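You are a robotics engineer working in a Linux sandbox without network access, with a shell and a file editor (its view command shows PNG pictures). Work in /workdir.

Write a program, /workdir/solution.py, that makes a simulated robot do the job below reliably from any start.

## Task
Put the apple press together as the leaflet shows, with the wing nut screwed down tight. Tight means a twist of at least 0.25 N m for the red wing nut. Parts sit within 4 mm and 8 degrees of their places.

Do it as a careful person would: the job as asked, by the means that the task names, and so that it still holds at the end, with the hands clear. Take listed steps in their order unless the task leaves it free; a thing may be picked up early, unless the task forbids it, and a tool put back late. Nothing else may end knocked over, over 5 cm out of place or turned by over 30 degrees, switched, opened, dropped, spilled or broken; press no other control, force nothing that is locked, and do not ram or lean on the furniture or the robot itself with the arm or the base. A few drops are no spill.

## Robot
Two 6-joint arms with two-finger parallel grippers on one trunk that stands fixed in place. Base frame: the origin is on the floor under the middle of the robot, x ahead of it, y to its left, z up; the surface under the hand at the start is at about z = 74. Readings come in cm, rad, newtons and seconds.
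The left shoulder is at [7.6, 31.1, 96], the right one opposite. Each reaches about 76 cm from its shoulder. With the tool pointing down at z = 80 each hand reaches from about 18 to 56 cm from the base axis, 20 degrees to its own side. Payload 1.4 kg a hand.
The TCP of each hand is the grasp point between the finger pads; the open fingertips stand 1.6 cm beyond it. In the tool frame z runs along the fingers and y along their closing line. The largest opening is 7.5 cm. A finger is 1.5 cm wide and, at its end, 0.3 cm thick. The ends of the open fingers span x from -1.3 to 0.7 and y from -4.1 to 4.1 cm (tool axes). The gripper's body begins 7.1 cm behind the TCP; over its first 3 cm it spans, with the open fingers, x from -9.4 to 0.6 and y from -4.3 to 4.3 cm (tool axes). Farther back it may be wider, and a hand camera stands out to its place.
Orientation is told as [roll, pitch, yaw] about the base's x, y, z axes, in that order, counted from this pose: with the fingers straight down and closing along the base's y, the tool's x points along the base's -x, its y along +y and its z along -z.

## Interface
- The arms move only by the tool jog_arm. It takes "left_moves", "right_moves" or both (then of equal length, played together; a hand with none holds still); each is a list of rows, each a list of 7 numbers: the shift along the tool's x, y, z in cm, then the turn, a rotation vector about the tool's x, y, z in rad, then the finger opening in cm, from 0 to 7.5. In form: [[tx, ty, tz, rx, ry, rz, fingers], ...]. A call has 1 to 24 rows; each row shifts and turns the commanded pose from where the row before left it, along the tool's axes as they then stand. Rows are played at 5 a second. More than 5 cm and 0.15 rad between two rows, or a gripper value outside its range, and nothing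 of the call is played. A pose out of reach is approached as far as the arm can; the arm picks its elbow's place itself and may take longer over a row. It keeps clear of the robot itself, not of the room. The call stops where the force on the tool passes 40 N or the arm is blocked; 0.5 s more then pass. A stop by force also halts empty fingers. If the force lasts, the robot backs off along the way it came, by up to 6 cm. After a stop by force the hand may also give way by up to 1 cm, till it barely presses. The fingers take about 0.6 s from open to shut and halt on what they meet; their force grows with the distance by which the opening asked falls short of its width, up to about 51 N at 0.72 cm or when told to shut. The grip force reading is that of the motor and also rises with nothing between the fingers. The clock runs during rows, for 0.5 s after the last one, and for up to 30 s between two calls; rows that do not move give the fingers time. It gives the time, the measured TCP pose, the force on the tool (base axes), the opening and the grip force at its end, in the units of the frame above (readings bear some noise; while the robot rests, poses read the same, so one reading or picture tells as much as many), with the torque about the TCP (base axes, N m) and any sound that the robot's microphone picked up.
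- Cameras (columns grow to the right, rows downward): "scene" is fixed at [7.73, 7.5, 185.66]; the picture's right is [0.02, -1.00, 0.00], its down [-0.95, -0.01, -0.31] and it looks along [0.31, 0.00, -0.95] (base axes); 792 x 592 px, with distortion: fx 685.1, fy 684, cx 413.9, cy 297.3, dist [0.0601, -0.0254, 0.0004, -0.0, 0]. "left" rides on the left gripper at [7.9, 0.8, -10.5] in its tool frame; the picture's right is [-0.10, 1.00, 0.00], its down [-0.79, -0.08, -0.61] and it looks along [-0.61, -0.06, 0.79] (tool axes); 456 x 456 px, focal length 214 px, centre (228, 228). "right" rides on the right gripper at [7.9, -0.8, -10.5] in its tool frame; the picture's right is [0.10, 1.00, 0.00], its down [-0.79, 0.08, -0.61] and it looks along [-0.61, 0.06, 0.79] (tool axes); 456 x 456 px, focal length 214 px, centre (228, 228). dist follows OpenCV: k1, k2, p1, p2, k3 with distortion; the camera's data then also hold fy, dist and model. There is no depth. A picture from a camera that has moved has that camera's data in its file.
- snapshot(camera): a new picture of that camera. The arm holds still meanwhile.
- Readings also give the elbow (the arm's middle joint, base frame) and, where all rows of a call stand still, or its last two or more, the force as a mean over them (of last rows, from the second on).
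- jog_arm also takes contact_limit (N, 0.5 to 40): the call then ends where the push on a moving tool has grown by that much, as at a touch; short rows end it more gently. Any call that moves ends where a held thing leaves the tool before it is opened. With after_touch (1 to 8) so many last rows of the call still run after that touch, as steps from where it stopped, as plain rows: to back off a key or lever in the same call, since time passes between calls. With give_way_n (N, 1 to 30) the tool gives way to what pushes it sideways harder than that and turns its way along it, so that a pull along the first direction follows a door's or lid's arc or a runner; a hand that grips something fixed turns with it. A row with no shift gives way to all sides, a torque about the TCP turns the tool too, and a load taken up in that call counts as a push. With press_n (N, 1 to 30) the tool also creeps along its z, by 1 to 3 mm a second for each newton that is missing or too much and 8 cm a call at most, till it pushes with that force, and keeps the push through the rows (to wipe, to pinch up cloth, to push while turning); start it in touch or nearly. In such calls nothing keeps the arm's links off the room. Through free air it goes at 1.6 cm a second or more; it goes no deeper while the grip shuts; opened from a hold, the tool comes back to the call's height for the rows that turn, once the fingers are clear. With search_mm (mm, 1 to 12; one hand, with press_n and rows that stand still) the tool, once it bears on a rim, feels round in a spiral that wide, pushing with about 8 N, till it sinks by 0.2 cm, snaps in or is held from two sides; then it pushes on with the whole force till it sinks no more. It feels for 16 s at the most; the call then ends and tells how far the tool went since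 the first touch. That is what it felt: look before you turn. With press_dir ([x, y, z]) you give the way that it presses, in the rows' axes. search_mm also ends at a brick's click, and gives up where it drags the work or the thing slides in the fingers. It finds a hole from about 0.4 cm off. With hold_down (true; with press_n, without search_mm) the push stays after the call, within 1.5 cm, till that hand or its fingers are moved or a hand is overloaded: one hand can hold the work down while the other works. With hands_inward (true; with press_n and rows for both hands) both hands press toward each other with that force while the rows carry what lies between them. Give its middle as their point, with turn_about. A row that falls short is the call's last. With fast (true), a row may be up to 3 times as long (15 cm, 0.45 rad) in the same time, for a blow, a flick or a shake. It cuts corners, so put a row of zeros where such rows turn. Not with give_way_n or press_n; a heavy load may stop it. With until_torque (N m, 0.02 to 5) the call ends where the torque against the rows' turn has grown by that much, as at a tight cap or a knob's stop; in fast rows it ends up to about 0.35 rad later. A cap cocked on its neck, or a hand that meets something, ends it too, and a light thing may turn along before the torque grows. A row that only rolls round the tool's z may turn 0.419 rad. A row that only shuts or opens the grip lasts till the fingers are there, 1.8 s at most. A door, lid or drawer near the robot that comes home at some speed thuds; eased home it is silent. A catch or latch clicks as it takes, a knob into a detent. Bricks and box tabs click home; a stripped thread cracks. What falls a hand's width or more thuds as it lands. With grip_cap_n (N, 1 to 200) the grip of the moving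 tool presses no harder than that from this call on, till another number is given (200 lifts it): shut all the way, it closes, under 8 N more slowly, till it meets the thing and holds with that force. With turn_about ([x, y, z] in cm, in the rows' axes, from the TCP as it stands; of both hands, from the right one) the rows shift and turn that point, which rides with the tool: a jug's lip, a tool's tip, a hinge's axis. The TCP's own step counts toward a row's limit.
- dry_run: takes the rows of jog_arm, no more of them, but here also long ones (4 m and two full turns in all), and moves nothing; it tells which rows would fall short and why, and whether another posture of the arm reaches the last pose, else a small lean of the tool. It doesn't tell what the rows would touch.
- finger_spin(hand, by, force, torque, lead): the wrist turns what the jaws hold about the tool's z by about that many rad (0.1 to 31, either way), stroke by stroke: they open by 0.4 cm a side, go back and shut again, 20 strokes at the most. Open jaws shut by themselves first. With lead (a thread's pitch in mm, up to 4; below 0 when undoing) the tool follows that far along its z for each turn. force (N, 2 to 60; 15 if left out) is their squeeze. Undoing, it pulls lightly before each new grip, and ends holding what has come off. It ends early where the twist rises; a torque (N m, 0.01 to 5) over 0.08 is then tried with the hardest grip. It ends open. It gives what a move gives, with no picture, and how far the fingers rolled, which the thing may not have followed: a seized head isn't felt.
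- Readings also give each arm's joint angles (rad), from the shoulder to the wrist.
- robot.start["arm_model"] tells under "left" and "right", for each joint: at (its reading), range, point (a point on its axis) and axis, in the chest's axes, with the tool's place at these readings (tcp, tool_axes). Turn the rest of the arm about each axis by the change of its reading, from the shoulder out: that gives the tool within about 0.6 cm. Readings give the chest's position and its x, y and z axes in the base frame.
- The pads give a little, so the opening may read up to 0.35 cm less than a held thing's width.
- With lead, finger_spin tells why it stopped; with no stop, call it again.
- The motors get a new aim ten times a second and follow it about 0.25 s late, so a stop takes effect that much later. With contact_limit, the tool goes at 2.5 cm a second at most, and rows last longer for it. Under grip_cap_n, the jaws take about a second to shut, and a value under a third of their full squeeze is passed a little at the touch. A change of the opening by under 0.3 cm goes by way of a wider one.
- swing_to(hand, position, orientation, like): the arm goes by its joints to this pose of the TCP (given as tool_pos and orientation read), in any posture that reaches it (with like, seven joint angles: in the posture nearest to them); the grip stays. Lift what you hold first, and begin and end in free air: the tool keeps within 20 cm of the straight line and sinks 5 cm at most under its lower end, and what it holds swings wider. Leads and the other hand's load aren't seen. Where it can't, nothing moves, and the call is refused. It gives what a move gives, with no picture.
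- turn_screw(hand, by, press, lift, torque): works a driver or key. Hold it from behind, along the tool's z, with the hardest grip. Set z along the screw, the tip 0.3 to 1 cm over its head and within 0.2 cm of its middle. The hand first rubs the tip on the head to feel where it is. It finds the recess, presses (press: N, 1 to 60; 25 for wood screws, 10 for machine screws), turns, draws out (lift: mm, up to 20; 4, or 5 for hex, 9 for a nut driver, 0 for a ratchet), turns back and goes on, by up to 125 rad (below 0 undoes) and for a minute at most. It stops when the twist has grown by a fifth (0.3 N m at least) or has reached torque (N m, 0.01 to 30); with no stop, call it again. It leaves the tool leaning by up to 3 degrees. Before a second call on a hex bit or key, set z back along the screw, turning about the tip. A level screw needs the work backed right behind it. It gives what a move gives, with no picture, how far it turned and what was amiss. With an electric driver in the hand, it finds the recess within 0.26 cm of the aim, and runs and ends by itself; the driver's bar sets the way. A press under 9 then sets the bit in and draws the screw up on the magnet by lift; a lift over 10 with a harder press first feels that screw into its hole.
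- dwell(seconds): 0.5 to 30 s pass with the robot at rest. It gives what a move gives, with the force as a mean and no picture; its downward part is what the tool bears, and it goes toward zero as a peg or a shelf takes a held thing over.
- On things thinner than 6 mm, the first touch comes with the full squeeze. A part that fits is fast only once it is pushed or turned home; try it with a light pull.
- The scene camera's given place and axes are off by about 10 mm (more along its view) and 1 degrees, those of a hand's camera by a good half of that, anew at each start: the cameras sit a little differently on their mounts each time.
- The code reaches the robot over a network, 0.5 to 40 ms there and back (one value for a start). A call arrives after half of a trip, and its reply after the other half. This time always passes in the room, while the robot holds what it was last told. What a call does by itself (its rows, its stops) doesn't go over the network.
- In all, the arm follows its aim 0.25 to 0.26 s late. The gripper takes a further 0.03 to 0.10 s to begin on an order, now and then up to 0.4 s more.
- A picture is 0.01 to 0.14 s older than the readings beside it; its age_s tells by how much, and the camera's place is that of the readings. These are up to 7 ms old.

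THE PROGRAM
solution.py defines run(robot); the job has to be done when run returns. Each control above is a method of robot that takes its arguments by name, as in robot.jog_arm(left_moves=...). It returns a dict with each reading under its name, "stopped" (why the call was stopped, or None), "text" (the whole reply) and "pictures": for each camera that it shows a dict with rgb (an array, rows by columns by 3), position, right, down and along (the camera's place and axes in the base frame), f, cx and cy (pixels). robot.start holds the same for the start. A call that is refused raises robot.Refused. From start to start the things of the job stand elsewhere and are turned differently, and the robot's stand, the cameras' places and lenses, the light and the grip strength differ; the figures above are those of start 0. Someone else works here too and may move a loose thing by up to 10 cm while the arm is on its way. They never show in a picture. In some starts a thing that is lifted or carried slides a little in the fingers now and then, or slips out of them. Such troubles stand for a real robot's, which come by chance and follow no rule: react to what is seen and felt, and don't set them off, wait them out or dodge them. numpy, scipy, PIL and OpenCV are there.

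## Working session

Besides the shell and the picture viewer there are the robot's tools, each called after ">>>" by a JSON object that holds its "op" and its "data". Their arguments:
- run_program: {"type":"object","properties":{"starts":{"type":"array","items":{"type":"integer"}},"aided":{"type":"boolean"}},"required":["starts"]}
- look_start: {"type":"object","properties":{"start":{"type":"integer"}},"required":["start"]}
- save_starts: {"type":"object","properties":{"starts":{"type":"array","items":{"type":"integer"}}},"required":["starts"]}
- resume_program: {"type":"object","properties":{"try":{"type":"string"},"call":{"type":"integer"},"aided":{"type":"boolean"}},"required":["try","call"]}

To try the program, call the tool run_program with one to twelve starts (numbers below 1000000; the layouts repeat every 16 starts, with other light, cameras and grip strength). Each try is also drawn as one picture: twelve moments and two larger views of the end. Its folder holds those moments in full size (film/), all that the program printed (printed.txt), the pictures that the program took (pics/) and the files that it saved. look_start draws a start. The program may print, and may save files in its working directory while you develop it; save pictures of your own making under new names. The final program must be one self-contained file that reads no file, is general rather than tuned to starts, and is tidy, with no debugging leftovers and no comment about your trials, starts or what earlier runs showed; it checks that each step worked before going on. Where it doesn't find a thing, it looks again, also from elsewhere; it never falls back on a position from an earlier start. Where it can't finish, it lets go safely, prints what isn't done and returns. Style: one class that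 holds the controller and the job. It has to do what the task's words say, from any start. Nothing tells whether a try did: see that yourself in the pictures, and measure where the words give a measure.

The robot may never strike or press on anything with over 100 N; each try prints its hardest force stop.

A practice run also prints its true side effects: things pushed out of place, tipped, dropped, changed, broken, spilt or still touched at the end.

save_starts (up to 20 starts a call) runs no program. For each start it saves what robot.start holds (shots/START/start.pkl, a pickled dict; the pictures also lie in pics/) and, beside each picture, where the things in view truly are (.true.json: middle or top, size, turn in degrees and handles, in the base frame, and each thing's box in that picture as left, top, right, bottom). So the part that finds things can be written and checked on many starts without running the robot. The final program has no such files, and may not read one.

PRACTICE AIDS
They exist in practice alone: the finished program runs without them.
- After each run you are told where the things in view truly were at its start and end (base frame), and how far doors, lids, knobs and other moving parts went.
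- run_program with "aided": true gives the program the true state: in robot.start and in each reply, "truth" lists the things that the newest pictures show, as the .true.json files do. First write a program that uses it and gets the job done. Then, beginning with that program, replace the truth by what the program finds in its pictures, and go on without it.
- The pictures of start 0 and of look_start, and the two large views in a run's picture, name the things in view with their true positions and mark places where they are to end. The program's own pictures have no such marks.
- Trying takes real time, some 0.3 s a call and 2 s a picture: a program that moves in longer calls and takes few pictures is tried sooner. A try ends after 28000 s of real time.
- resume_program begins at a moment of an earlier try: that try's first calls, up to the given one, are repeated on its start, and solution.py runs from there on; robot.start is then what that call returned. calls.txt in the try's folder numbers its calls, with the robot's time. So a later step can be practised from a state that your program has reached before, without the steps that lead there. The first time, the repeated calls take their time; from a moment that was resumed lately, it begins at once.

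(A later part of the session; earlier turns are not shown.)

```bash
cd /workdir && ls && cat build.sh && wc -l src/* dev.py solution.py
```

```text
__pycache__
an1.py
b1.pkl
b1.py
b2.py
b3.py
b4.py
bases.json
build.sh
c1.py
crop.py
dbg.py
dev.py
e1.py
e2.py
e3.py
ev.sh
f1.py
head.py
kin.py
kin2.py
ld.py
lib0.py
mont.py
o1.txt
o2.txt
p1.py
p2.py
pics
plot.py
runs
shots
solution.py
src
src_v1
start0
t1.py
t10.py
t11.py
t2.py
t3.py
t4.py
t5.py
t6.py
t7.py
t8.py
t9.py
v
vis0.py
x1.py
x10.py
x11.py
x2.py
x3.py
x4.py
x5.py
x6.py
x7.py
x8.py
x9.py
#!/bin/bash
# build.sh [experiment]  -> solution.py
cd /workdir
if [ -z "$1" ]; then cat src/a_geo.py src/b_vis.py src/c_job.py src/d_job.py src/z_run.py > solution.py
else cat src/a_geo.py src/b_vis.py src/c_job.py src/d_job.py dev.py $1 > solution.py; fi
python3 -m py_compile solution.py
   342 src/a_geo.py
   431 src/b_vis.py
   460 src/c_job.py
   405 src/d_job.py
     9 src/z_run.py
   114 dev.py
  1647 solution.py
  3408 total
```

```bash
cd /workdir && cat src/a_geo.py
```

```text
"""Builds the apple press: ten staves, hoop, plate, two spacers, collar and wing nut.

Lengths are in cm and angles in rad, in the robot's base frame. Poses are 4 x 4 matrices.
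"""
from collections import Counter
from itertools import product
from types import SimpleNamespace

import cv2
import numpy as np
from scipy.linalg import block_diag
from scipy.sparse.csgraph import dijkstra
from scipy.spatial.transform import Rotation

HANDS = ("left", "right")
SIDE = {"left": 1.0, "right": -1.0}
OTHER = {"left": "right", "right": "left"}
UP = np.array([0.0, 0.0, 1.0])
DEG = np.pi / 180

# The press. Heights hold for a table top at TABLE.
TABLE = 74.0
FLOOR, RING_TOP, RIM_TOP, SPINDLE_TOP = 78.0, 79.6, 79.4, 91.75
SOCKET_RADIUS, TRAY_RADIUS, SPINDLE_RADIUS = 5.8, 9.9, 0.6
STAVE = np.array([0.6, 1.4, 5.0])
RACK, RACK_FLOOR = np.array([10.5, 5.6, 1.4]), 75.0
NUT_START, NUT_SEAT, PITCH = 91.52, 90.5, 0.175

# The arm.
UPPER, FORE, FORE_BEND = 26.4, np.hypot(24.5, 6.0), np.arctan2(6.0, 24.5)
JOINT_LOW = np.array([-2.5, -1.536, 0.24, -1.536, -1.536, -2.059])
JOINT_HIGH = np.array([2.5, 2.059, 3.054, 1.536, 1.536, 2.059])
OPEN = 7.5


# ---------------------------------------------------------------- poses and kinematics

def turn(axis, angle):
    """Rotation matrix about one coordinate axis."""
    c, s = np.cos(angle), np.sin(angle)
    i, j = (axis + 1) % 3, (axis + 2) % 3
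    matrix = np.eye(3)
    matrix[i, i], matrix[i, j], matrix[j, i], matrix[j, j] = c, -s, s, c
    return matrix


def pose(position=(0, 0, 0), rotation=None):
    matrix = np.eye(4)
    matrix[:3, 3] = position
    if rotation is not None:
        matrix[:3, :3] = rotation
    return matrix


def upright(x, y, z, yaw=0.0):
    return pose((x, y, z), turn(2, yaw))


def inverse(frame):
    return pose(-frame[:3, :3].T @ frame[:3, 3], frame[:3, :3].T)


def carry(frame, points):
    return np.asarray(points, float) @ frame[:3, :3].T + frame[:3, 3]


def shifted(frame, shift):
    return pose(frame[:3, 3] + shift, frame[:3, :3])


def small(step):
    """Pose made of a shift and a rotation vector."""
    return pose(step[:3], cv2.Rodrigues(np.array(step[3:6], float))[0])


def steps(frame):
    """The shift and the rotation vector of a pose."""
    return np.r_[frame[:3, 3], Rotation.from_matrix(frame[:3, :3]).as_rotvec()]


def nudged(frame, step):
    """The frame shifted, and turned about its own origin, in the base's axes."""
    return pose(frame[:3, 3] + step[:3], small(step)[:3, :3] @ frame[:3, :3])


def nudge_between(frame, other):
    return steps(pose(other[:3, 3] - frame[:3, 3], other[:3, :3] @ frame[:3, :3].T))


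def yaw_of(frame):
    return np.arctan2(frame[1, 0], frame[0, 0])


def lean_of(frame):
    return np.arccos(np.clip(frame[2, 2], -1, 1))


def wrap(angle, period=2 * np.pi):
    return (angle + period / 2) % period - period / 2


def bearing(hand, point):
    """The direction of a point from the arm's shoulder."""
    return np.arctan2(point[1] - 30.0 * SIDE[hand], point[0] - 6.0)


def tool(position, heading, tilt):
    """Tool pose with a level closing line; the fingers tilt from straight down toward the heading."""
    return pose(position, turn(2, heading) @ turn(1, np.pi - tilt))


def chain(hand, q):
    """The tool's pose, and points along the arm, at joint angles q."""
    rotation = turn(2, q[0])
    shoulder = np.array([6.0, 30.0 * SIDE[hand], 96.0]) + 2.0 * rotation[:, 0]
    rotation = rotation @ turn(1, q[1])
    elbow = shoulder + UPPER * rotation[:, 2]
    rotation = rotation @ turn(1, q[2] - np.pi / 2)
    wrist = elbow + rotation @ [24.5, 0, 6.0]
    rotation = rotation @ turn(1, q[3])
    cross = wrist + 7.4 * rotation[:, 0]
    motor = cross + 6.0 * rotation[:, 2]
    rotation = rotation @ turn(2, q[4]) @ turn(0, q[5])
    frame = pose(cross + rotation @ [16.63, 0, -4.4], rotation @ turn(1, np.pi / 2))
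    return frame, np.array([shoulder, elbow, wrist, motor])


def forward(hand, q):
    return chain(hand, q)[0]


def joints(hand, frame):
    """Joint angles for a tool pose, and how many cm of reach are left."""
    x, y, z = frame[:3, :3].T
    cross = frame[:3, 3] - 16.63 * z - 4.4 * x - [6.0, 30.0 * SIDE[hand], 96.0]
    swing = np.arctan2(cross[1], cross[0])
    out = np.array([np.cos(swing), np.sin(swing), 0.0])
    yaw = np.arcsin(np.clip(out[0] * z[1] - out[1] * z[0], -1, 1))
    pitch = np.arctan2(-z[2], z @ out)
    axis = np.sin(pitch) * out + np.cos(pitch) * UP
    far, high = cross @ out - 2.0 - 7.4 * np.cos(pitch), cross[2] + 7.4 * np.sin(pitch)
    spare = UPPER + FORE - np.hypot(far, high)
    span = np.clip(np.hypot(far, high), 2.0, UPPER + FORE - 1e-6)
    lift = np.pi / 2 - np.arctan2(high, far) - np.arccos((UPPER**2 + span**2 - FORE**2) / (2 * UPPER * span))
    elbow = np.pi + FORE_BEND - np.arccos((UPPER**2 + FORE**2 - span**2) / (2 * UPPER * FORE))
    q = np.array([swing, lift, elbow, wrap(pitch - lift - elbow + np.pi / 2), yaw, np.arctan2(y @ axis, -x @ axis)])
    return q, spare


def ease(hand, frame):
    """Positive where a pose lies well inside the arm's range; 1 and more is comfortable."""
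    q, spare = joints(hand, frame)
    limits = min((q - JOINT_LOW).min(), (JOINT_HIGH - q).min(), 1.35 - abs(q[4]))
    return min((spare - 0.5) / 2.0, (limits - 0.07) / 0.15)


# ---------------------------------------------------------------- solids and clearance

def box(frame, half, tint=(0, 0, 0)):
    """A box. Its tint is a mix of red, green and blue that is higher on it than around it."""
    return SimpleNamespace(frame=frame, half=np.asarray(half, float), bore=None, tint=tint)


def prism(frame, profile, half_thickness, tint=(0, 0, 0)):
    """A convex profile in the frame's x and z, drawn out along y. For clearances it counts as its box."""
    profile = np.insert(np.array(profile, float), 1, 0, axis=1)
    middle = (profile.max(0) + profile.min(0)) / 2
    solid = box(frame @ pose(middle), profile.max(0) - middle + [0, half_thickness, 0], tint)
    solid.profile = profile - middle
    return solid


def faces(solid):
    """The corners of a box's or prism's profile and its planes: one from each corner on, and the two ends."""
    corners = getattr(solid, "profile", solid.half * [(1, 0, 1), (1, 0, -1), (-1, 0, -1), (-1, 0, 1)])
    normals = (np.roll(corners, -1, 0) - corners)[:, ::-1] * [-1, 0, 1]
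    normals = normals / np.linalg.norm(normals, axis=1, keepdims=True)
    ends = [(0, side, 0, -solid.half[1]) for side in (1, -1)]
    return corners, np.vstack([np.c_[normals, -(normals * corners).sum(1)], ends])


def tube(frame, radius, low, high, bore=0.0, tint=(0, 0, 0)):
    """A cylinder along the frame's z, with a bore."""
    return SimpleNamespace(frame=frame @ pose((0, 0, (low + high) / 2)),
                           half=np.array([radius, radius, (high - low) / 2]), bore=bore, tint=tint)


def rod(start, end, radius):
    along = (end - start) / np.linalg.norm(end - start)
    rotation = turn(2, np.arctan2(along[1], along[0])) @ turn(1, np.arccos(along[2]))
    return tube(pose(start, rotation), radius, -0.6 * radius, np.linalg.norm(end - start) + 0.6 * radius)


def put(frame, solids):
    return [SimpleNamespace(**{**vars(solid), "frame": frame @ solid.frame}) for solid in solids]


def distance(solid, points):
    """Signed distance of points from a solid."""
    local = (points - solid.frame[:3, 3]) @ solid.frame[:3, :3]
    if solid.bore is None:
        over = np.abs(local) - solid.half
    else:
        radius = np.hypot(local[:, 0], local[:, 1])
        side = np.maximum(radius - solid.half[0], solid.bore - radius if solid.bore else -np.inf)
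        over = np.stack([side, np.abs(local[:, 2]) - solid.half[2]], 1)
    return np.sqrt((np.maximum(over, 0) ** 2).sum(1)) + np.minimum(over.max(1), 0)


def skin(solid, spacing=0.9):
    """Balls (x, y, z, radius) on the surface of a solid."""
    ticks = [np.linspace(-h, h, int(np.ceil(2 * h / spacing)) + 1) for h in solid.half]
    if solid.bore is None:
        points = np.array(list(product(*ticks)))
        points = points[(np.abs(points) > solid.half - 1e-6).any(1)]
    else:
        points = np.array([(r * np.cos(a), r * np.sin(a), z) for r in {solid.half[0], solid.bore} - {0}
                           for a in np.linspace(0, 2 * np.pi, int(2 * np.pi * r / spacing) + 4) for z in ticks[2]])
    return np.c_[carry(solid.frame, points), np.zeros(len(points))]


def finger_section(z):
    """The back edge and the thickness of a finger at height z of the tool."""
    back = np.interp(z, [-6.3, -5.7, -5.0, -4.0, -2.2, 0.0, 1.6], [-9.5, -9.5, -7.0, -5.0, -3.2, -1.55, -0.45])
    return back, np.interp(z, [-5.0, -3.0, -1.2, 0.0, 1.6], [2.45, 1.6, 0.8, 0.6, 0.3])


def gripper_balls():
    """Balls on one shut finger and on the rest of the hand, in the tool frame."""
    finger = []
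    for z in np.linspace(1.6, -6.3, 13):
        back, thick = finger_section(z)
        finger += [(x, y, z, 0.0) for x in np.linspace(back, 0.7, int((0.7 - back) / 0.9) + 2) for y in (0, thick)]
    body = skin(box(pose((-4.4, 0, -7.8)), (5.05, 4.3, 1.5)), 1.1)
    rest = [(-4.3, 0, z, 3.1) for z in (-11, -13.5, -16, -18.5)] + [(x, 0, -12.5, 0.9) for x in range(-1, 8)]
    return np.array(finger), np.vstack([body, rest, [(8.7, 0, -12.2, 2.3), (7.9, 0, -10.8, 1.3)]])


FINGER_BALLS, BODY_BALLS = gripper_balls()


def hand_balls(opening):
    finger = FINGER_BALLS + [0, opening / 2, 0, 0]
    return np.vstack([finger, finger * [1, -1, 1, 1], BODY_BALLS])


def placed(frame, balls):
    return np.c_[carry(frame, balls[:, :3]), balls[:, 3]]


def gaps(balls, solids, enough=3.0):
    """The gap between the balls and each solid, told up to `enough`."""
    points, result = balls[:, :3], np.full(len(solids), float(enough))
    low, high = (points - balls[:, 3:]).min(0), (points + balls[:, 3:]).max(0)
    for k, solid in enumerate(solids):
        middle, extent = solid.frame[:3, 3], np.abs(solid.frame[:3, :3]) @ solid.half + enough
        if (middle - extent < high).all() and (middle + extent > low).all():
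            result[k] = min(enough, (distance(solid, points) - balls[:, 3]).min())
    return result


def gap(balls, solids, enough=3.0):
    return gaps(balls, solids, enough).min(initial=enough)


def arm_balls(hand, frame, balls):
    """Balls on the forearm and the wrist, and the given ones on the tool, for a pose of the tool."""
    _, elbow, wrist, motor = chain(hand, joints(hand, frame)[0])[1]
    links = np.vstack([np.linspace(elbow, wrist, 6), np.linspace(wrist, motor, 3)])
    return np.vstack([placed(frame, balls), np.c_[links, np.full(len(links), 4.0)]])


def arm_solids(hand, frame):
    points = chain(hand, joints(hand, frame)[0])[1]
    links = [rod(start, end, 4.5) for start, end in zip(points, points[1:])]
    return links + put(frame, [box(pose((-4.4, 0, -7.8)), (5.2, 5.5, 1.8)), box(pose((-1.5, 0, -2.3)), (2.5, 4.6, 4)),
                               tube(pose((-4.3, 0, 0)), 3.3, -21, -8), box(pose((4.5, 0, -12.2)), (6, 1.9, 1.9))])


def route(hand, start, goal, balls, solids, lowly, random):
    """The corners of a way of the tool that keeps clear of the solids, or None. `lowly` is the cost of going high."""
    def room(frame):
        return gap(arm_balls(hand, frame, balls), solids, 5.0)

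    def spare(frame):
        if ease(hand, frame) < least:
            return -1.0
        needed = [own + 0.25 * max(0, np.linalg.norm(frame[:3, 3] - end) - 1) for end, own in ends]
        return room(frame) - min(2.5, *needed)

    def clear(first, second):
        change = nudge_between(first, second)
        length, part = np.linalg.norm(change[:3]) + 20 * np.linalg.norm(change[3:]) + 1e-6, 0.0
        while part < 1:
            left = spare(nudged(first, part * change))
            if left < 0:
                return False
            part += max(left, 0.7) / length
        return True

    ends = [(frame[:3, 3], room(frame) - 0.15) for frame in (start, goal)]
    least = min(0, ease(hand, start), ease(hand, goal)) - 0.1
    low, postures = min(start[2, 3], goal[2, 3]), [joints(hand, frame)[0] for frame in (start, goal)]
    line = [nudged(start, part * nudge_between(start, goal)) for part in np.linspace(0, 1, 6)]
    fresh = [shifted(frame, (low + height - frame[2, 3]) * UP) for frame in line for height in (2.5, 6, 10, 14, 18, 23)]
    fresh += [shifted(frame, height * UP) for frame in (start, goal) for height in (1.5, 4)]
    fresh += [forward(hand, q) for q in np.linspace(*postures, 5)[1:-1]]
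    corners, verdicts = [start, goal], {}
    for width in (0.2, 0.4, 0.7, 1.0):
        corners += [frame for frame in fresh if spare(frame) > 0]
        points = np.array(corners)[:, :3, 3]
        turns = Rotation.from_matrix(np.array(corners)[:, :3, :3]).as_quat()
        lengths = np.linalg.norm(points[:, None] - points, axis=2) + 30 * np.arccos(np.minimum(np.abs(turns @ turns.T), 1))
        lengths = 1 + lengths * (1 + lowly * np.maximum((points[:, 2:] + points[:, 2]) / 2 - low, 0))
        for _ in range(200):
            for (a, b), verdict in verdicts.items():
                lengths[a, b] = lengths[b, a] = lengths[a, b] if verdict else np.inf
            before, way = dijkstra(lengths, indices=1, return_predecessors=True)[1], [0]
            if before[0] < 0:
                break
            while way[-1] != 1:
                way.append(before[way[-1]])
            for leg in zip(way, way[1:]):
                if leg not in verdicts:
                    verdicts[leg] = clear(*(corners[k] for k in leg))
                if not verdicts[leg]:
                    break
            else:
                return [corners[k] for k in way]
        drawn = postures[0] + random.uniform(-0.1, 1.1, (50, 1)) * (postures[1] - postures[0])
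        fresh = [forward(hand, q) for q in drawn + width * random.standard_normal((50, 6))]
    return None


def paced(corners):
    """Poses along a way, one to a row, closer together near its ends."""
    legs = [nudge_between(first, second) for first, second in zip(corners, corners[1:])]
    marks = np.cumsum([0] + [max(np.linalg.norm(leg[:3]) / 2.6, np.linalg.norm(leg[3:]) / 0.085, 1e-3) for leg in legs])
    rows = np.arange(1, int(marks[-1]) + 6)
    strides = np.minimum(np.minimum(rows, rows[::-1]), 4)
    parts = np.interp(marks[-1] * strides.cumsum() / strides.sum(), marks, np.arange(len(marks))) * (1 - 1e-9)
    return [nudged(corners[int(part)], part % 1 * legs[int(part)]) for part in parts]
```

```bash
cd /workdir && cat src/b_vis.py
```

```text
# ---------------------------------------------------------------- pictures

EDGE_BIAS = 0.25  # pixels by which all edges of a thing may show too far in or out


def view_of(picture):
    left, _, right = np.linalg.svd(np.array([picture["right"], picture["down"], picture["along"]]).T)
    given = pose(picture["position"], left @ right)
    return SimpleNamespace(given=given, frame=given, rgb=np.asarray(picture["rgb"], np.float32)[..., :3],
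                           focal=np.array([picture["f"], picture.get("fy", picture["f"])]),
                           centre=np.array([picture["cx"], picture["cy"]]) - 0.5, dist=picture.get("dist"))


def project(view, points):
    local = (points - view.frame[:3, 3]) @ view.frame[:3, :3]
    flat = np.clip(local[..., :2] / np.maximum(local[..., 2:], 1e-3), -3, 3)
    if view.dist is not None:
        k1, k2, p1, p2, k3 = view.dist
        x, y = flat[..., 0], flat[..., 1]
        r = np.minimum(x * x + y * y, 1.5)
        scale = 1 + r * (k1 + r * (k2 + r * k3))
        flat = np.stack([x * scale + 2 * p1 * x * y + p2 * (r + 2 * x * x),
                         y * scale + p1 * (r + 2 * y * y) + 2 * p2 * x * y], -1)
    return view.centre + view.focal * flat


def in_picture(view, pixels, border=4):
    return ((pixels > border) & (pixels < np.array(view.rgb.shape[1::-1]) - 1 - border)).all(-1)


def sample(image, pixels):
    pixels = pixels.astype(np.float32)
    return cv2.remap(image, pixels[..., 0], pixels[..., 1], cv2.INTER_CUBIC, borderMode=cv2.BORDER_REPLICATE)


def hides(solid, eye, points, margin=0.1):
    """Which points the solid hides from the eye."""
    start = carry(inverse(solid.frame), eye)
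    ray = (points - eye) @ solid.frame[:3, :3]
    near, far = np.zeros(len(ray)), 1 - 0.1 / np.linalg.norm(ray, axis=1)
    if solid.bore is None:
        planes = solid.planes if hasattr(solid, "planes") else faces(solid)[1]
    else:
        planes = np.array([[0, 0, 1, -solid.half[2]], [0, 0, -1, -solid.half[2]]])
        a, b = (ray[:, :2] ** 2).sum(1) + 1e-9, ray[:, :2] @ start[:2]
        square = b * b - a * (start[:2] @ start[:2] - (solid.half[0] + margin) ** 2)
        root = np.sqrt(np.maximum(square, 0))
        near, far = np.maximum(near, (-b - root) / a), np.minimum(far, (root - b) / a)
    rate = ray @ planes[:, :3].T
    crossing = (margin - planes[:, :3] @ start - planes[:, 3]) / np.where(np.abs(rate) < 1e-9, 1e-9, rate)
    near = np.maximum(near, np.where(rate <= -1e-9, crossing, -np.inf).max(1))
    far = np.minimum(far, np.where(rate > -1e-9, crossing, np.inf).min(1))
    hit = near < far
    if solid.bore:
        ends = [np.linalg.norm(start[:2] + t[:, None] * ray[:, :2], axis=1) for t in (near, far)]
        hit &= np.maximum(*ends) > solid.bore - margin
    return hit


def hidden(solids, eye, points, margin=0.1):
    covered = np.zeros(len(points), bool)
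    for solid in solids:
        covered |= hides(solid, eye, points, margin)
    return covered


def hand_screens(frame, opening):
    """The parts of a hand that stand in its own camera's way."""
    screens = [box(frame @ pose((-4.3, 0, -7.9)), (5.3, 4.4 + opening / 4, 1.9)),
               tube(frame @ pose((-4.3, 0, 0)), 3.2, -20, -8)]
    for side in (1, -1):
        finger = box(frame @ pose((0, side * opening / 2, 0)), (0, 0, 0))
        finger.planes = np.array([[1, 0, 0.06, -1.0], [0, -side, 0, 0], [0, 0, 1, -1.6], [0, 0, -1, -7],
                                  [-0.81, 0, 0.586, -1.32], [0, 0.95 * side, 0.3, -0.85]])
        screens.append(finger)
    return screens


# An edge sample is a row of: point, tangent, way into the thing, tint (all zero: any change of colour).

def line_edges(start, end, inward, tint, spacing):
    start, end = np.asarray(start, float), np.asarray(end, float)
    length = np.linalg.norm(end - start)
    count = max(3, int(length / spacing))
    along = np.linspace(0.22, length - 0.22, count)[:, None] / length
    return np.c_[start + along * (end - start), np.tile(np.r_[(end - start) / length, inward, tint], (count, 1))]


def circle_edges(radius, z, inward, tint, spacing):
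    angle = np.linspace(0, 2 * np.pi, max(20, int(2 * np.pi * radius / spacing)), endpoint=False)
    out = np.c_[np.cos(angle), np.sin(angle), 0 * angle]
    return np.c_[radius * out + z * UP, np.cross(UP, out), inward * -out, np.tile(tint, (len(out), 1))]


def box_edges(solid, eye, spacing):
    corners, planes = faces(solid)
    sides, across, lines, found = planes[:-2, :3], solid.half * [0, 1, 0], [], []
    for k, corner in enumerate(corners):
        lines.append((corner - across, corner + across, sides[k - 1], sides[k]))
        lines += [(corner + way * across, corners[k + 1 - len(corners)] + way * across, sides[k], np.array([0, way, 0]))
                  for way in (1, -1)]
    for start, end, first, second in lines:
        sight = (eye - (start + end) / 2) / np.linalg.norm(eye - (start + end) / 2)
        least, most = sorted([sight @ first, sight @ second])
        if np.linalg.norm(end - start) > 0.55 and most > 0 and (least <= 0 or least > 0.12 and first @ second < 0.3):
            inward, tint = (-(first + second), solid.tint) if least <= 0 else (first - second, (0, 0, 0))
            found.append(line_edges(start, end, inward, tint, spacing))
    return found


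def tube_edges(solid, eye, spacing):
    radius, high = solid.half[0], solid.half[2]
    found = []
    for end in (1, -1):
        rim = circle_edges(radius, end * high, 1, solid.tint, spacing)
        wall_seen = ((rim[:, :3] - eye) * rim[:, 6:9]).sum(1) > 0
        face_seen = end * eye[2] > high
        rim[:, 8] = -end
        if face_seen:
            rim[wall_seen, 8], rim[wall_seen, 9:] = end, 0
            if solid.bore:
                found.append(circle_edges(solid.bore, end * high, -1, (0, 0, 0), spacing))
        found.append(rim[wall_seen | face_seen])
    away = np.hypot(eye[0], eye[1])
    if away > radius and high > 0.3:
        for side in (1, -1):
            out = turn(2, np.arctan2(eye[1], eye[0]) + side * np.arccos(radius / away))[:, 0]
            found.append(line_edges(radius * out - high * UP, radius * out + high * UP, -out, solid.tint, spacing))
    return found


def moved_edges(frame, edges):
    rotation = frame[:3, :3].T
    return np.c_[carry(frame, edges[:, :3]), edges[:, 3:6] @ rotation, edges[:, 6:9] @ rotation, edges[:, 9:]]


def outline(solids, eye, spacing=0.45):
    """Samples of the edges that solids show to the eye."""
    found = []
    for solid in solids:
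        maker = box_edges if solid.bore is None else tube_edges
        parts = maker(solid, carry(inverse(solid.frame), eye), spacing)
        edges = moved_edges(solid.frame, np.vstack(parts + [np.zeros((0, 12))]))
        found.append(edges[~hidden([other for other in solids if other is not solid], eye, edges[:, :3], 0.04)])
    return np.vstack(found)


def traced(view, frame, shape, screens):
    """The visible edges of a shape: pixels, inward normals, tints and how the pixels follow a nudge."""
    eye = view.frame[:3, 3]
    edges = moved_edges(frame, shape(carry(inverse(frame), eye)))
    edges = edges[in_picture(view, project(view, edges[:, :3])) & ~hidden(screens, eye, edges[:, :3], 0.15)]
    points = edges[:, :3]
    pixels = project(view, points)
    slope = np.stack([project(view, points + 0.01 * axis) - pixels for axis in np.eye(3)], -1) / 0.01
    tangent, inward = (np.einsum("nij,nj->ni", slope, edges[:, k:k + 3]) for k in (3, 6))
    normal = tangent[:, ::-1] * [-1, 1] / (np.linalg.norm(tangent, axis=1, keepdims=True) + 1e-9)
    normal *= np.where((normal * inward).sum(1) < 0, -1, 1)[:, None]
    follow = np.concatenate([slope, np.cross((points - frame[:3, 3])[:, None], slope)], -1)
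    return pixels, normal, edges[:, 9:], follow


def edge_offsets(view, pixels, normal, tint, reach):
    """How far along its normal the picture's edge lies from each sample, and how strong it is."""
    ticks = np.arange(-reach - 0.75, reach + 0.76, 0.25)
    line = pixels[:, None] + ticks[:, None] * normal[:, None]
    across = normal[:, None, ::-1] * [-1, 1]
    profile = sum(sample(view.rgb, line + k * across) for k in (-1, 0, 1)) / 3
    change = profile[:, 4:] - profile[:, :-4]
    size = np.linalg.norm(change, axis=2) / np.sqrt(3)
    signed = (change * tint[:, None]).sum(2)
    strength = np.where(tint.any(1)[:, None], np.clip(2 * signed, 0, size), size)
    strength = strength * 100 / (profile.mean((1, 2))[:, None] + 50)
    before, here, after = strength[:, :-2], strength[:, 1:-1], strength[:, 2:]
    ticks = ticks[3:-3]
    merit = np.where((here > before) & (here >= after), np.sqrt(here) * np.exp(-0.7 * (ticks / reach) ** 2), 0)
    pick = np.arange(len(pixels)), merit.argmax(1)
    bend = np.minimum(before[pick] - 2 * here[pick] + after[pick], -1e-6)
    offset = ticks[pick[1]] + 0.125 * np.clip((before[pick] - after[pick]) / bend, -1, 1)
    return offset, np.where(merit[pick] > 0, here[pick], 0)


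def rough_nudges(view, pixels, normal, tint, follow, doubt, random):
    """The nudges within the doubt that lay the samples best on the picture's edges."""
    soft = cv2.GaussianBlur(view.rgb, (0, 0), 1.1)
    scale = 100 / 8 / (cv2.blur(soft.mean(2), (9, 9))[..., None] + 50)
    slopes = np.concatenate([cv2.Sobel(soft, -1, 1, 0) * scale, cv2.Sobel(soft, -1, 0, 1) * scale], 2)
    slopes = (slopes / (np.linalg.norm(slopes, axis=2, keepdims=True) + 4.0)).reshape(-1, 6)
    some = random.permutation(len(pixels))[:160]
    pixels, normal, tint, follow = pixels[some], normal[some].astype(np.float32), tint[some], follow[some]
    signed, tint = tint.any(1), (tint / (np.linalg.norm(tint, axis=1, keepdims=True) + 1e-9)).astype(np.float32)
    root, (rows, columns) = np.linalg.cholesky(doubt), view.rgb.shape[:2]
    motion = (follow @ root).reshape(-1, 6)

    def merit(draws):
        at = np.rint(pixels + (draws @ motion.T).reshape(len(draws), -1, 2)).astype(np.int32)
        found = slopes[np.clip(at[..., 1], 0, rows - 1) * columns + np.clip(at[..., 0], 0, columns - 1)]
        across = found[..., :3] * normal[:, :1] + found[..., 3:] * normal[:, 1:]
        size = np.sqrt((across**2).sum(2))
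        size -= 0.7 * np.sqrt(np.maximum((found**2).sum(2) - size**2, 0))
        agreement = np.where(signed, np.minimum(3 * (across * tint).sum(2), size), size)
        return np.maximum(agreement, -0.1).mean(1) - 0.003 * (draws**2).sum(1)

    spread, axes = np.linalg.eigh(motion.T @ motion / len(pixels))
    spread = np.sqrt(np.maximum(spread, 1e-9))
    count = int(np.clip(12 * np.maximum(spread / 1.2, 1).prod(), 200, 9000))
    draws = np.vstack([np.zeros(6), 1.25 * random.standard_normal((count, 6))])
    merits = np.concatenate([merit(draws[k:k + 1000]) for k in range(0, len(draws), 1000)])
    for keep, width in ((40, 2.0), (24, 1.4), (16, 1.0), (10, 0.7), (6, 0.5)):
        best = np.argsort(-merits)[:keep]
        draws, merits = draws[best], merits[best]
        trials = draws[:, None] + (random.standard_normal((keep, 40, 6)) * np.minimum(0.5, width / spread)) @ axes.T
        trials[:, 0] = draws
        results = merit(trials.reshape(-1, 6)).reshape(keep, -1)
        draws, merits = trials[np.arange(keep), results.argmax(1)], results.max(1)
    return draws[np.argsort(-merits)[:2]] @ root.T


def fit(view, frame, shape, doubt, screens=()):
    """Finds a shape near a pose whose nudge has the covariance `doubt`.

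    Gives the pose, what doubt is left, and the share of the visible samples that lie on an edge.
    """
    best = SimpleNamespace(frame=frame, doubt=doubt, share=0.0, count=0, merit=-np.inf)
    trace = traced(view, frame, shape, screens)
    if len(trace[0]) < 12:
        return best
    firmness = np.linalg.inv(doubt)
    for step in [*rough_nudges(view, *trace, doubt, np.random.default_rng(0)), np.zeros(6)]:
        for reach in (3.0, 2.0, 1.5, 1.25, 1.25):
            pixels, normal, tint, follow = traced(view, nudged(frame, step), shape, screens)
            if len(pixels) < 12:
                break
            offset, strength = edge_offsets(view, pixels, normal, tint, reach)
            slope, change = np.c_[np.einsum("ni,nij->nj", normal, follow), np.ones(len(pixels))], np.zeros(7)
            for _ in range(4):
                miss = offset - slope @ change
                weight = 3.0 * strength**2 / (strength**2 + 36) / (1 + (3.0 * miss / reach) ** 2) ** 2
                left = np.linalg.inv(block_diag(firmness, EDGE_BIAS**-2) + slope.T @ (weight[:, None] * slope))
                change = left @ (slope.T @ (weight * offset) - np.r_[firmness @ step, 0])
            step = step + change[:6]
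        else:
            good = strength**2 / (strength**2 + 9) * np.exp(-((offset - slope @ change) / 0.7) ** 2)
            merit = good.sum() / (len(good) + 20) - 0.003 * (step @ firmness @ step + (change[6] / EDGE_BIAS) ** 2)
            if merit > best.merit:
                best = SimpleNamespace(frame=nudged(frame, step), doubt=left[:6, :6], share=good.mean(), count=len(good),
                                       merit=merit)
    return best


def spread(shift, lean, axes=np.eye(3), pivot=(0, 0, 0)):
    """Covariance of a nudge, from the deviations of its shift and of its turn about a pivot, along given axes."""
    both = np.kron(np.eye(2), axes)
    both[:3, 3:] = np.cross(pivot, axes.T).T
    return both @ np.diag(np.r_[np.broadcast_to(shift, 3), np.broadcast_to(lean, 3)] ** 2) @ both.T


# ---------------------------------------------------------------- the parts

HERE = np.eye(4)
HALF_TURNS = [upright(0, 0, 0, yaw) for yaw in (0, np.pi)]
ALL_TURNS = [upright(0, 0, 0, yaw) for yaw in np.arange(24) * np.pi / 12]
REDDISH, WARM, GREENISH, BRIGHT = (1, 0, 0), (1, 0, -1), (-1, 1, 0), (0.33, 0.33, 0.33)
SOCKETS = [upright(0, 0, 0, np.pi / 2 + k * np.pi / 5) @ pose((SOCKET_RADIUS, 0, FLOOR + STAVE[2] - RING_TOP))
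           for k in range(10)]
RACK_PLACES = [pose((4.2 * column, 3.0 * row, RACK_FLOOR + STAVE[2] - TABLE))
               for row in (-1, 1) for column in range(-2, 3)]
SPINDLE = tube(HERE, SPINDLE_RADIUS, FLOOR - RING_TOP, SPINDLE_TOP - RING_TOP)
BASE_SOLIDS = [tube(HERE, TRAY_RADIUS, TABLE - RING_TOP, 0), box(pose((-11, 0, -1.3)), (1.5, 1.8, 1.1)), SPINDLE]
RACK_SOLID = box(pose((0, 0, RACK[2])), RACK, (0, 1, -1))
LEAFLET = box(pose(rotation=turn(1, 0.46)) @ pose((0, 0, 14.85)), (0.05, 21.0, 14.85), BRIGHT)
WING = [(1.15, 1.87), (1.96, 3.0), (2.68, 3.0), (3.0, 2.75), (3.0, 1.65), (2.06, 0.53), (1.15, 0.42)]
FIXTURES = ("base", "leaflet", "rack")
SOLIDS = {
    "base": BASE_SOLIDS,
    "leaflet": [LEAFLET],
    "rack": [RACK_SOLID],
    "stave": [box(HERE, STAVE)],
    "hoop": [tube(HERE, 7.2, 0, 1.9, 4.8)],
    "plate": [tube(HERE, 4.5, 0, 1.8, 0.65, WARM), tube(HERE, 2.0, 1.8, 4.3, 0.65)],
    "spacer": [tube(HERE, 2.6, 0, 3.5, 0.65, WARM)],
    "collar": [tube(HERE, 1.8, 0, 1.2, 0.65, (0, 1, -1))],
    "nut": [tube(HERE, 1.25, 0, 1.85, 0.6, (1, -1, 0)), *(prism(turned, WING, 0.35, (1, -1, 0)) for turned in HALF_TURNS)],
}
SKINS = {kind: np.vstack([skin(solid) for solid in solids]) for kind, solids in SOLIDS.items() if kind not in FIXTURES}
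# What turns a part into itself: about its axis, and end for end.
TURNS = {kind: HALF_TURNS if kind in ("stave", "nut") else ALL_TURNS for kind in SKINS}
FLIPS = {kind: pose(2 * SOLIDS[kind][0].frame[:3, 3], turn(0, np.pi)) for kind in ("stave", "spacer", "collar")}


def place(kind, frame, mouth, play=0.4):
    """Where a part goes, in the base's frame, the height over it at which it enters, and how far off it may sit."""
    return SimpleNamespace(kind=kind, frame=frame, mouth=mouth, play=play)


PLACES = [place("stave", socket, RING_TOP - FLOOR, 0.5) for socket in SOCKETS]
PLACES += [place("hoop", pose((0, 0, 86.35 - RING_TOP)), 1.65, 0.2)]
PLACES += [place(kind, pose((0, 0, seat - RING_TOP)), SPINDLE_TOP - seat)
           for kind, seat in (("plate", FLOOR), ("spacer", 82.3), ("spacer", 85.8), ("collar", 89.3), ("nut", NUT_START))]


def flat_base_edges():
    """The edges on top of the socket ring and of the tray's rim."""
    wide, side = np.tan(np.pi / 10), []
    for radius, half, way in ((6.8, 6.8 * wide, -1), (4.82, 4.82 * wide, 1), (6.445, 1.44, 1), (5.165, 1.44, -1)):
        side.append(line_edges((radius, -half, 0), (radius, half, 0), (way, 0, 0), REDDISH, 0.55))
    side += [line_edges((5.25, 1.44 * way, 0), (6.35, 1.44 * way, 0), (0, way, 0), REDDISH, 0.5) for way in (1, -1)]
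    ring = [moved_edges(upright(0, 0, 0, yaw_of(socket)), np.vstack(side)) for socket in SOCKETS]
    return np.vstack(ring + [circle_edges(9.5, RIM_TOP - RING_TOP, -1, (0, 1, 0), 0.7)])


FLAT_BASE_EDGES = flat_base_edges()


def base_shape(eye):
    rim = circle_edges(TRAY_RADIUS, RIM_TOP - RING_TOP, 1, GREENISH, 0.5)
    edges = np.vstack([FLAT_BASE_EDGES, rim[((rim[:, :3] - eye) * rim[:, 6:9]).sum(1) < 0]])
    edges = edges[(edges[:, 0] > -9) | (np.abs(edges[:, 1]) > 2.2)]
    return np.vstack([edges[~hides(SPINDLE, eye, edges[:, :3], 0.15)], outline([SPINDLE], eye)])


def shape_of(solids, spacing=0.45):
    return lambda eye: outline(solids, eye, spacing)


# ---------------------------------------------------------------- finding things by colour

CELL = 0.3
GRID = np.dstack(np.meshgrid(np.arange(18, 90, CELL), np.arange(-54, 54, CELL), indexing="ij"))
PATCH = np.dstack(np.meshgrid(*[np.arange(-85, 86) * CELL] * 2, [0.0], indexing="ij")).reshape(-1, 3)
# The height at which a thing shows, the range of its colour and its footprint.
LOOKS = {
    "base": (79.0, (-9, -9, -9), (-0.4, 9, 9), tube(HERE, TRAY_RADIUS, -1, 1, 6.8)),
    "leaflet": (74.0, (-0.3, -0.2, 0.4), (0.1, 0.6, 9), box(pose((2.5, 0, 0)), (2.5, 21, 1))),
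    "rack": (76.8, (0.06, -9, -9), (0.34, -0.22, 9), box(HERE, RACK)),
    "stave": (75.0, (0.04, -0.75, -0.3), (0.24, -0.14, 9), box(HERE, (4.5, 1.2, 1))),
    "hoop": (75.6, (-0.22, -0.08, -0.4), (-0.05, 0.22, 0.45), tube(HERE, 7.2, -1, 1, 4.8)),
    "plate": (75.2, (0.22, -9, -9), (0.6, -0.3, 9), tube(HERE, 4.5, -1, 1, 2.0)),
    "spacer": (76.0, (0.22, -9, -9), (0.6, -0.3, 9), tube(HERE, 2.6, -1, 1)),
    "collar": (74.8, (-0.05, -9, -9), (0.24, -0.35, 9), tube(HERE, 1.8, -1, 1)),
    "nut": (75.5, (0.8, -9, -9), (9, 9, 9), box(HERE, (2.6, 0.8, 1))),
}


def colour_map(view, kind, screens, grounds=()):
    """Over a level grid: 1 where the picture has a thing's colour, -1 where it hasn't and 0 where it is screened.

    Colours are logs of red/green, blue/green and green, counted from the table's. The thing may lie on the grounds.
    """
    height, low, high, _ = LOOKS[kind]
    eye, points = view.frame[:3, 3], np.dstack([GRID, np.full(GRID.shape[:2], height)])
    pixels = project(view, points)
    seen = in_picture(view, pixels) & ((points - eye) @ view.frame[:3, 2] > 1)
    logs = np.log(sample(view.rgb, pixels).clip(0) + 6)
    colours = logs[..., [0, 2, 1]] - logs[..., [1, 1, 1]] * [1, 1, 0]
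    seen[seen] = ~hidden(screens, eye, points[seen], 0.3)
    bare = seen & (np.abs(colours[..., 0]) < 0.4) & (logs[..., 1] > 3.5) & (np.abs(GRID - [48, 0]) < [22, 44]).all(2)
    bare[bare] = ~hidden(grounds, eye, points[bare], 0.3)
    colours -= np.median(colours[bare], 0) if bare.any() else np.nan
    return (seen * np.where(((colours > low) & (colours < high)).all(2), 1, -1)).astype(np.float32)


def candidates(colours, kind, most=3):
    """Level poses at which a colour map has a patch of the thing's size."""
    height, _, _, footprint = LOOKS[kind]
    seen, match = np.abs(colours), np.maximum(colours, 0)
    widest = 0.6 if kind == "leaflet" else np.pi / 2
    yaws = np.arange(-widest, widest, 0.12) if footprint.bore is None else [0.0]
    scores = []
    for yaw in yaws:
        away = distance(footprint, PATCH @ turn(2, yaw)).reshape(171, 171)
        inside, around = (away < 0) / (away < 0).sum(), (np.abs(away - 1.5) < 1) / (np.abs(away - 1.5) < 1).sum()
        covered, visible, spilt = (cv2.filter2D(image, -1, weights, borderType=cv2.BORDER_CONSTANT)
                                   for image, weights in ((match, inside), (seen, inside), (match, around)))
        scores.append(covered / (0.75 * visible + 0.25) - 0.6 * spilt)
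    score, turned, found = np.max(scores, 0), np.argmax(scores, 0), []
    while len(found) < most and score.max() > 0.25:
        at = np.unravel_index(score.argmax(), score.shape)
        found.append(upright(*GRID[at], height, yaws[turned[at]]))
        score[np.linalg.norm(GRID - GRID[at], axis=2) < footprint.half[:2].max() + 1] = 0
    return found


def on_table(view, frame, height):
    """The level pose at a height that shows where the frame does."""
    eye = view.frame[:3, 3]
    ray = frame[:3, 3] - eye
    return upright(*(eye + ray * (height - eye[2]) / ray[2]), yaw_of(frame))


def attitudes(kind):
    """Rotations, about 20 degrees apart, in which a part may come to rest; the first is upright."""
    steepest = 2 if kind == "hoop" else 4 if kind in FLIPS else 8
    spins = np.arange(6) * np.pi / 6 if TURNS[kind] is HALF_TURNS else [0.0]
    return [turn(2, yaw) @ turn(1, lean) @ turn(2, spin) for lean in np.arange(steepest + 1) * np.pi / 8
            for yaw in np.linspace(0, 2 * np.pi, int(17.5 * np.sin(lean)) + 1, endpoint=False) for spin in spins]


def rested(balls, eye, point, solids):
    """Where the balls' origin lies on the line of sight to a point when they rest on the first solid in that line."""
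    ray, spot = (point - eye) / np.linalg.norm(point - eye), eye
    for _ in range(60):
        free = gap(np.r_[spot, 0][None], solids, 20.0)
        if free < 0.1:
            break
        spot = spot + free * ray
    for _ in range(60):
        free = gap(balls + np.r_[spot, 0], solids)
        if free > -0.1:
            break
        spot = spot - max(-free, 0.2) * ray
    return spot


def guesses(view, colours, kind, point, solids, most=10):
    """Poses on the solids, near the line of sight to a point, in which a part best covers its colour; one is upright."""
    eye, middle = view.frame[:3, 3], SKINS[kind][:, :3].mean(0)
    cells = point + PATCH.reshape(171, 171, 3)[45:-45, 45:-45]
    around = sample(colours, (cells[..., 1::-1] - GRID[0, 0, ::-1]) / CELL)
    found = []
    for attitude in attitudes(kind):
        frame = pose(-attitude @ middle, attitude)
        spot = rested(placed(frame, SKINS[kind][::2]), eye, point, solids)
        shadow = hidden(put(shifted(frame, spot), SOLIDS[kind]), eye, cells.reshape(-1, 3), 0.0).reshape(81, 81)
        score = cv2.filter2D(around, -1, shadow.astype(np.float32), borderType=cv2.BORDER_CONSTANT)[30:-30, 30:-30]
        best = cells[30:-30, 30:-30][np.unravel_index(score.argmax(), score.shape)]
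        found.append((score.max() - 0.015 * shadow.sum() * (spot[2] - TABLE), frame, best))
    chosen = found[:1] + sorted(found[1:], key=lambda guess: -guess[0])[:most]
    return [shifted(frame, rested(placed(frame, SKINS[kind]), eye, best, solids)) for _, frame, best in chosen]
```

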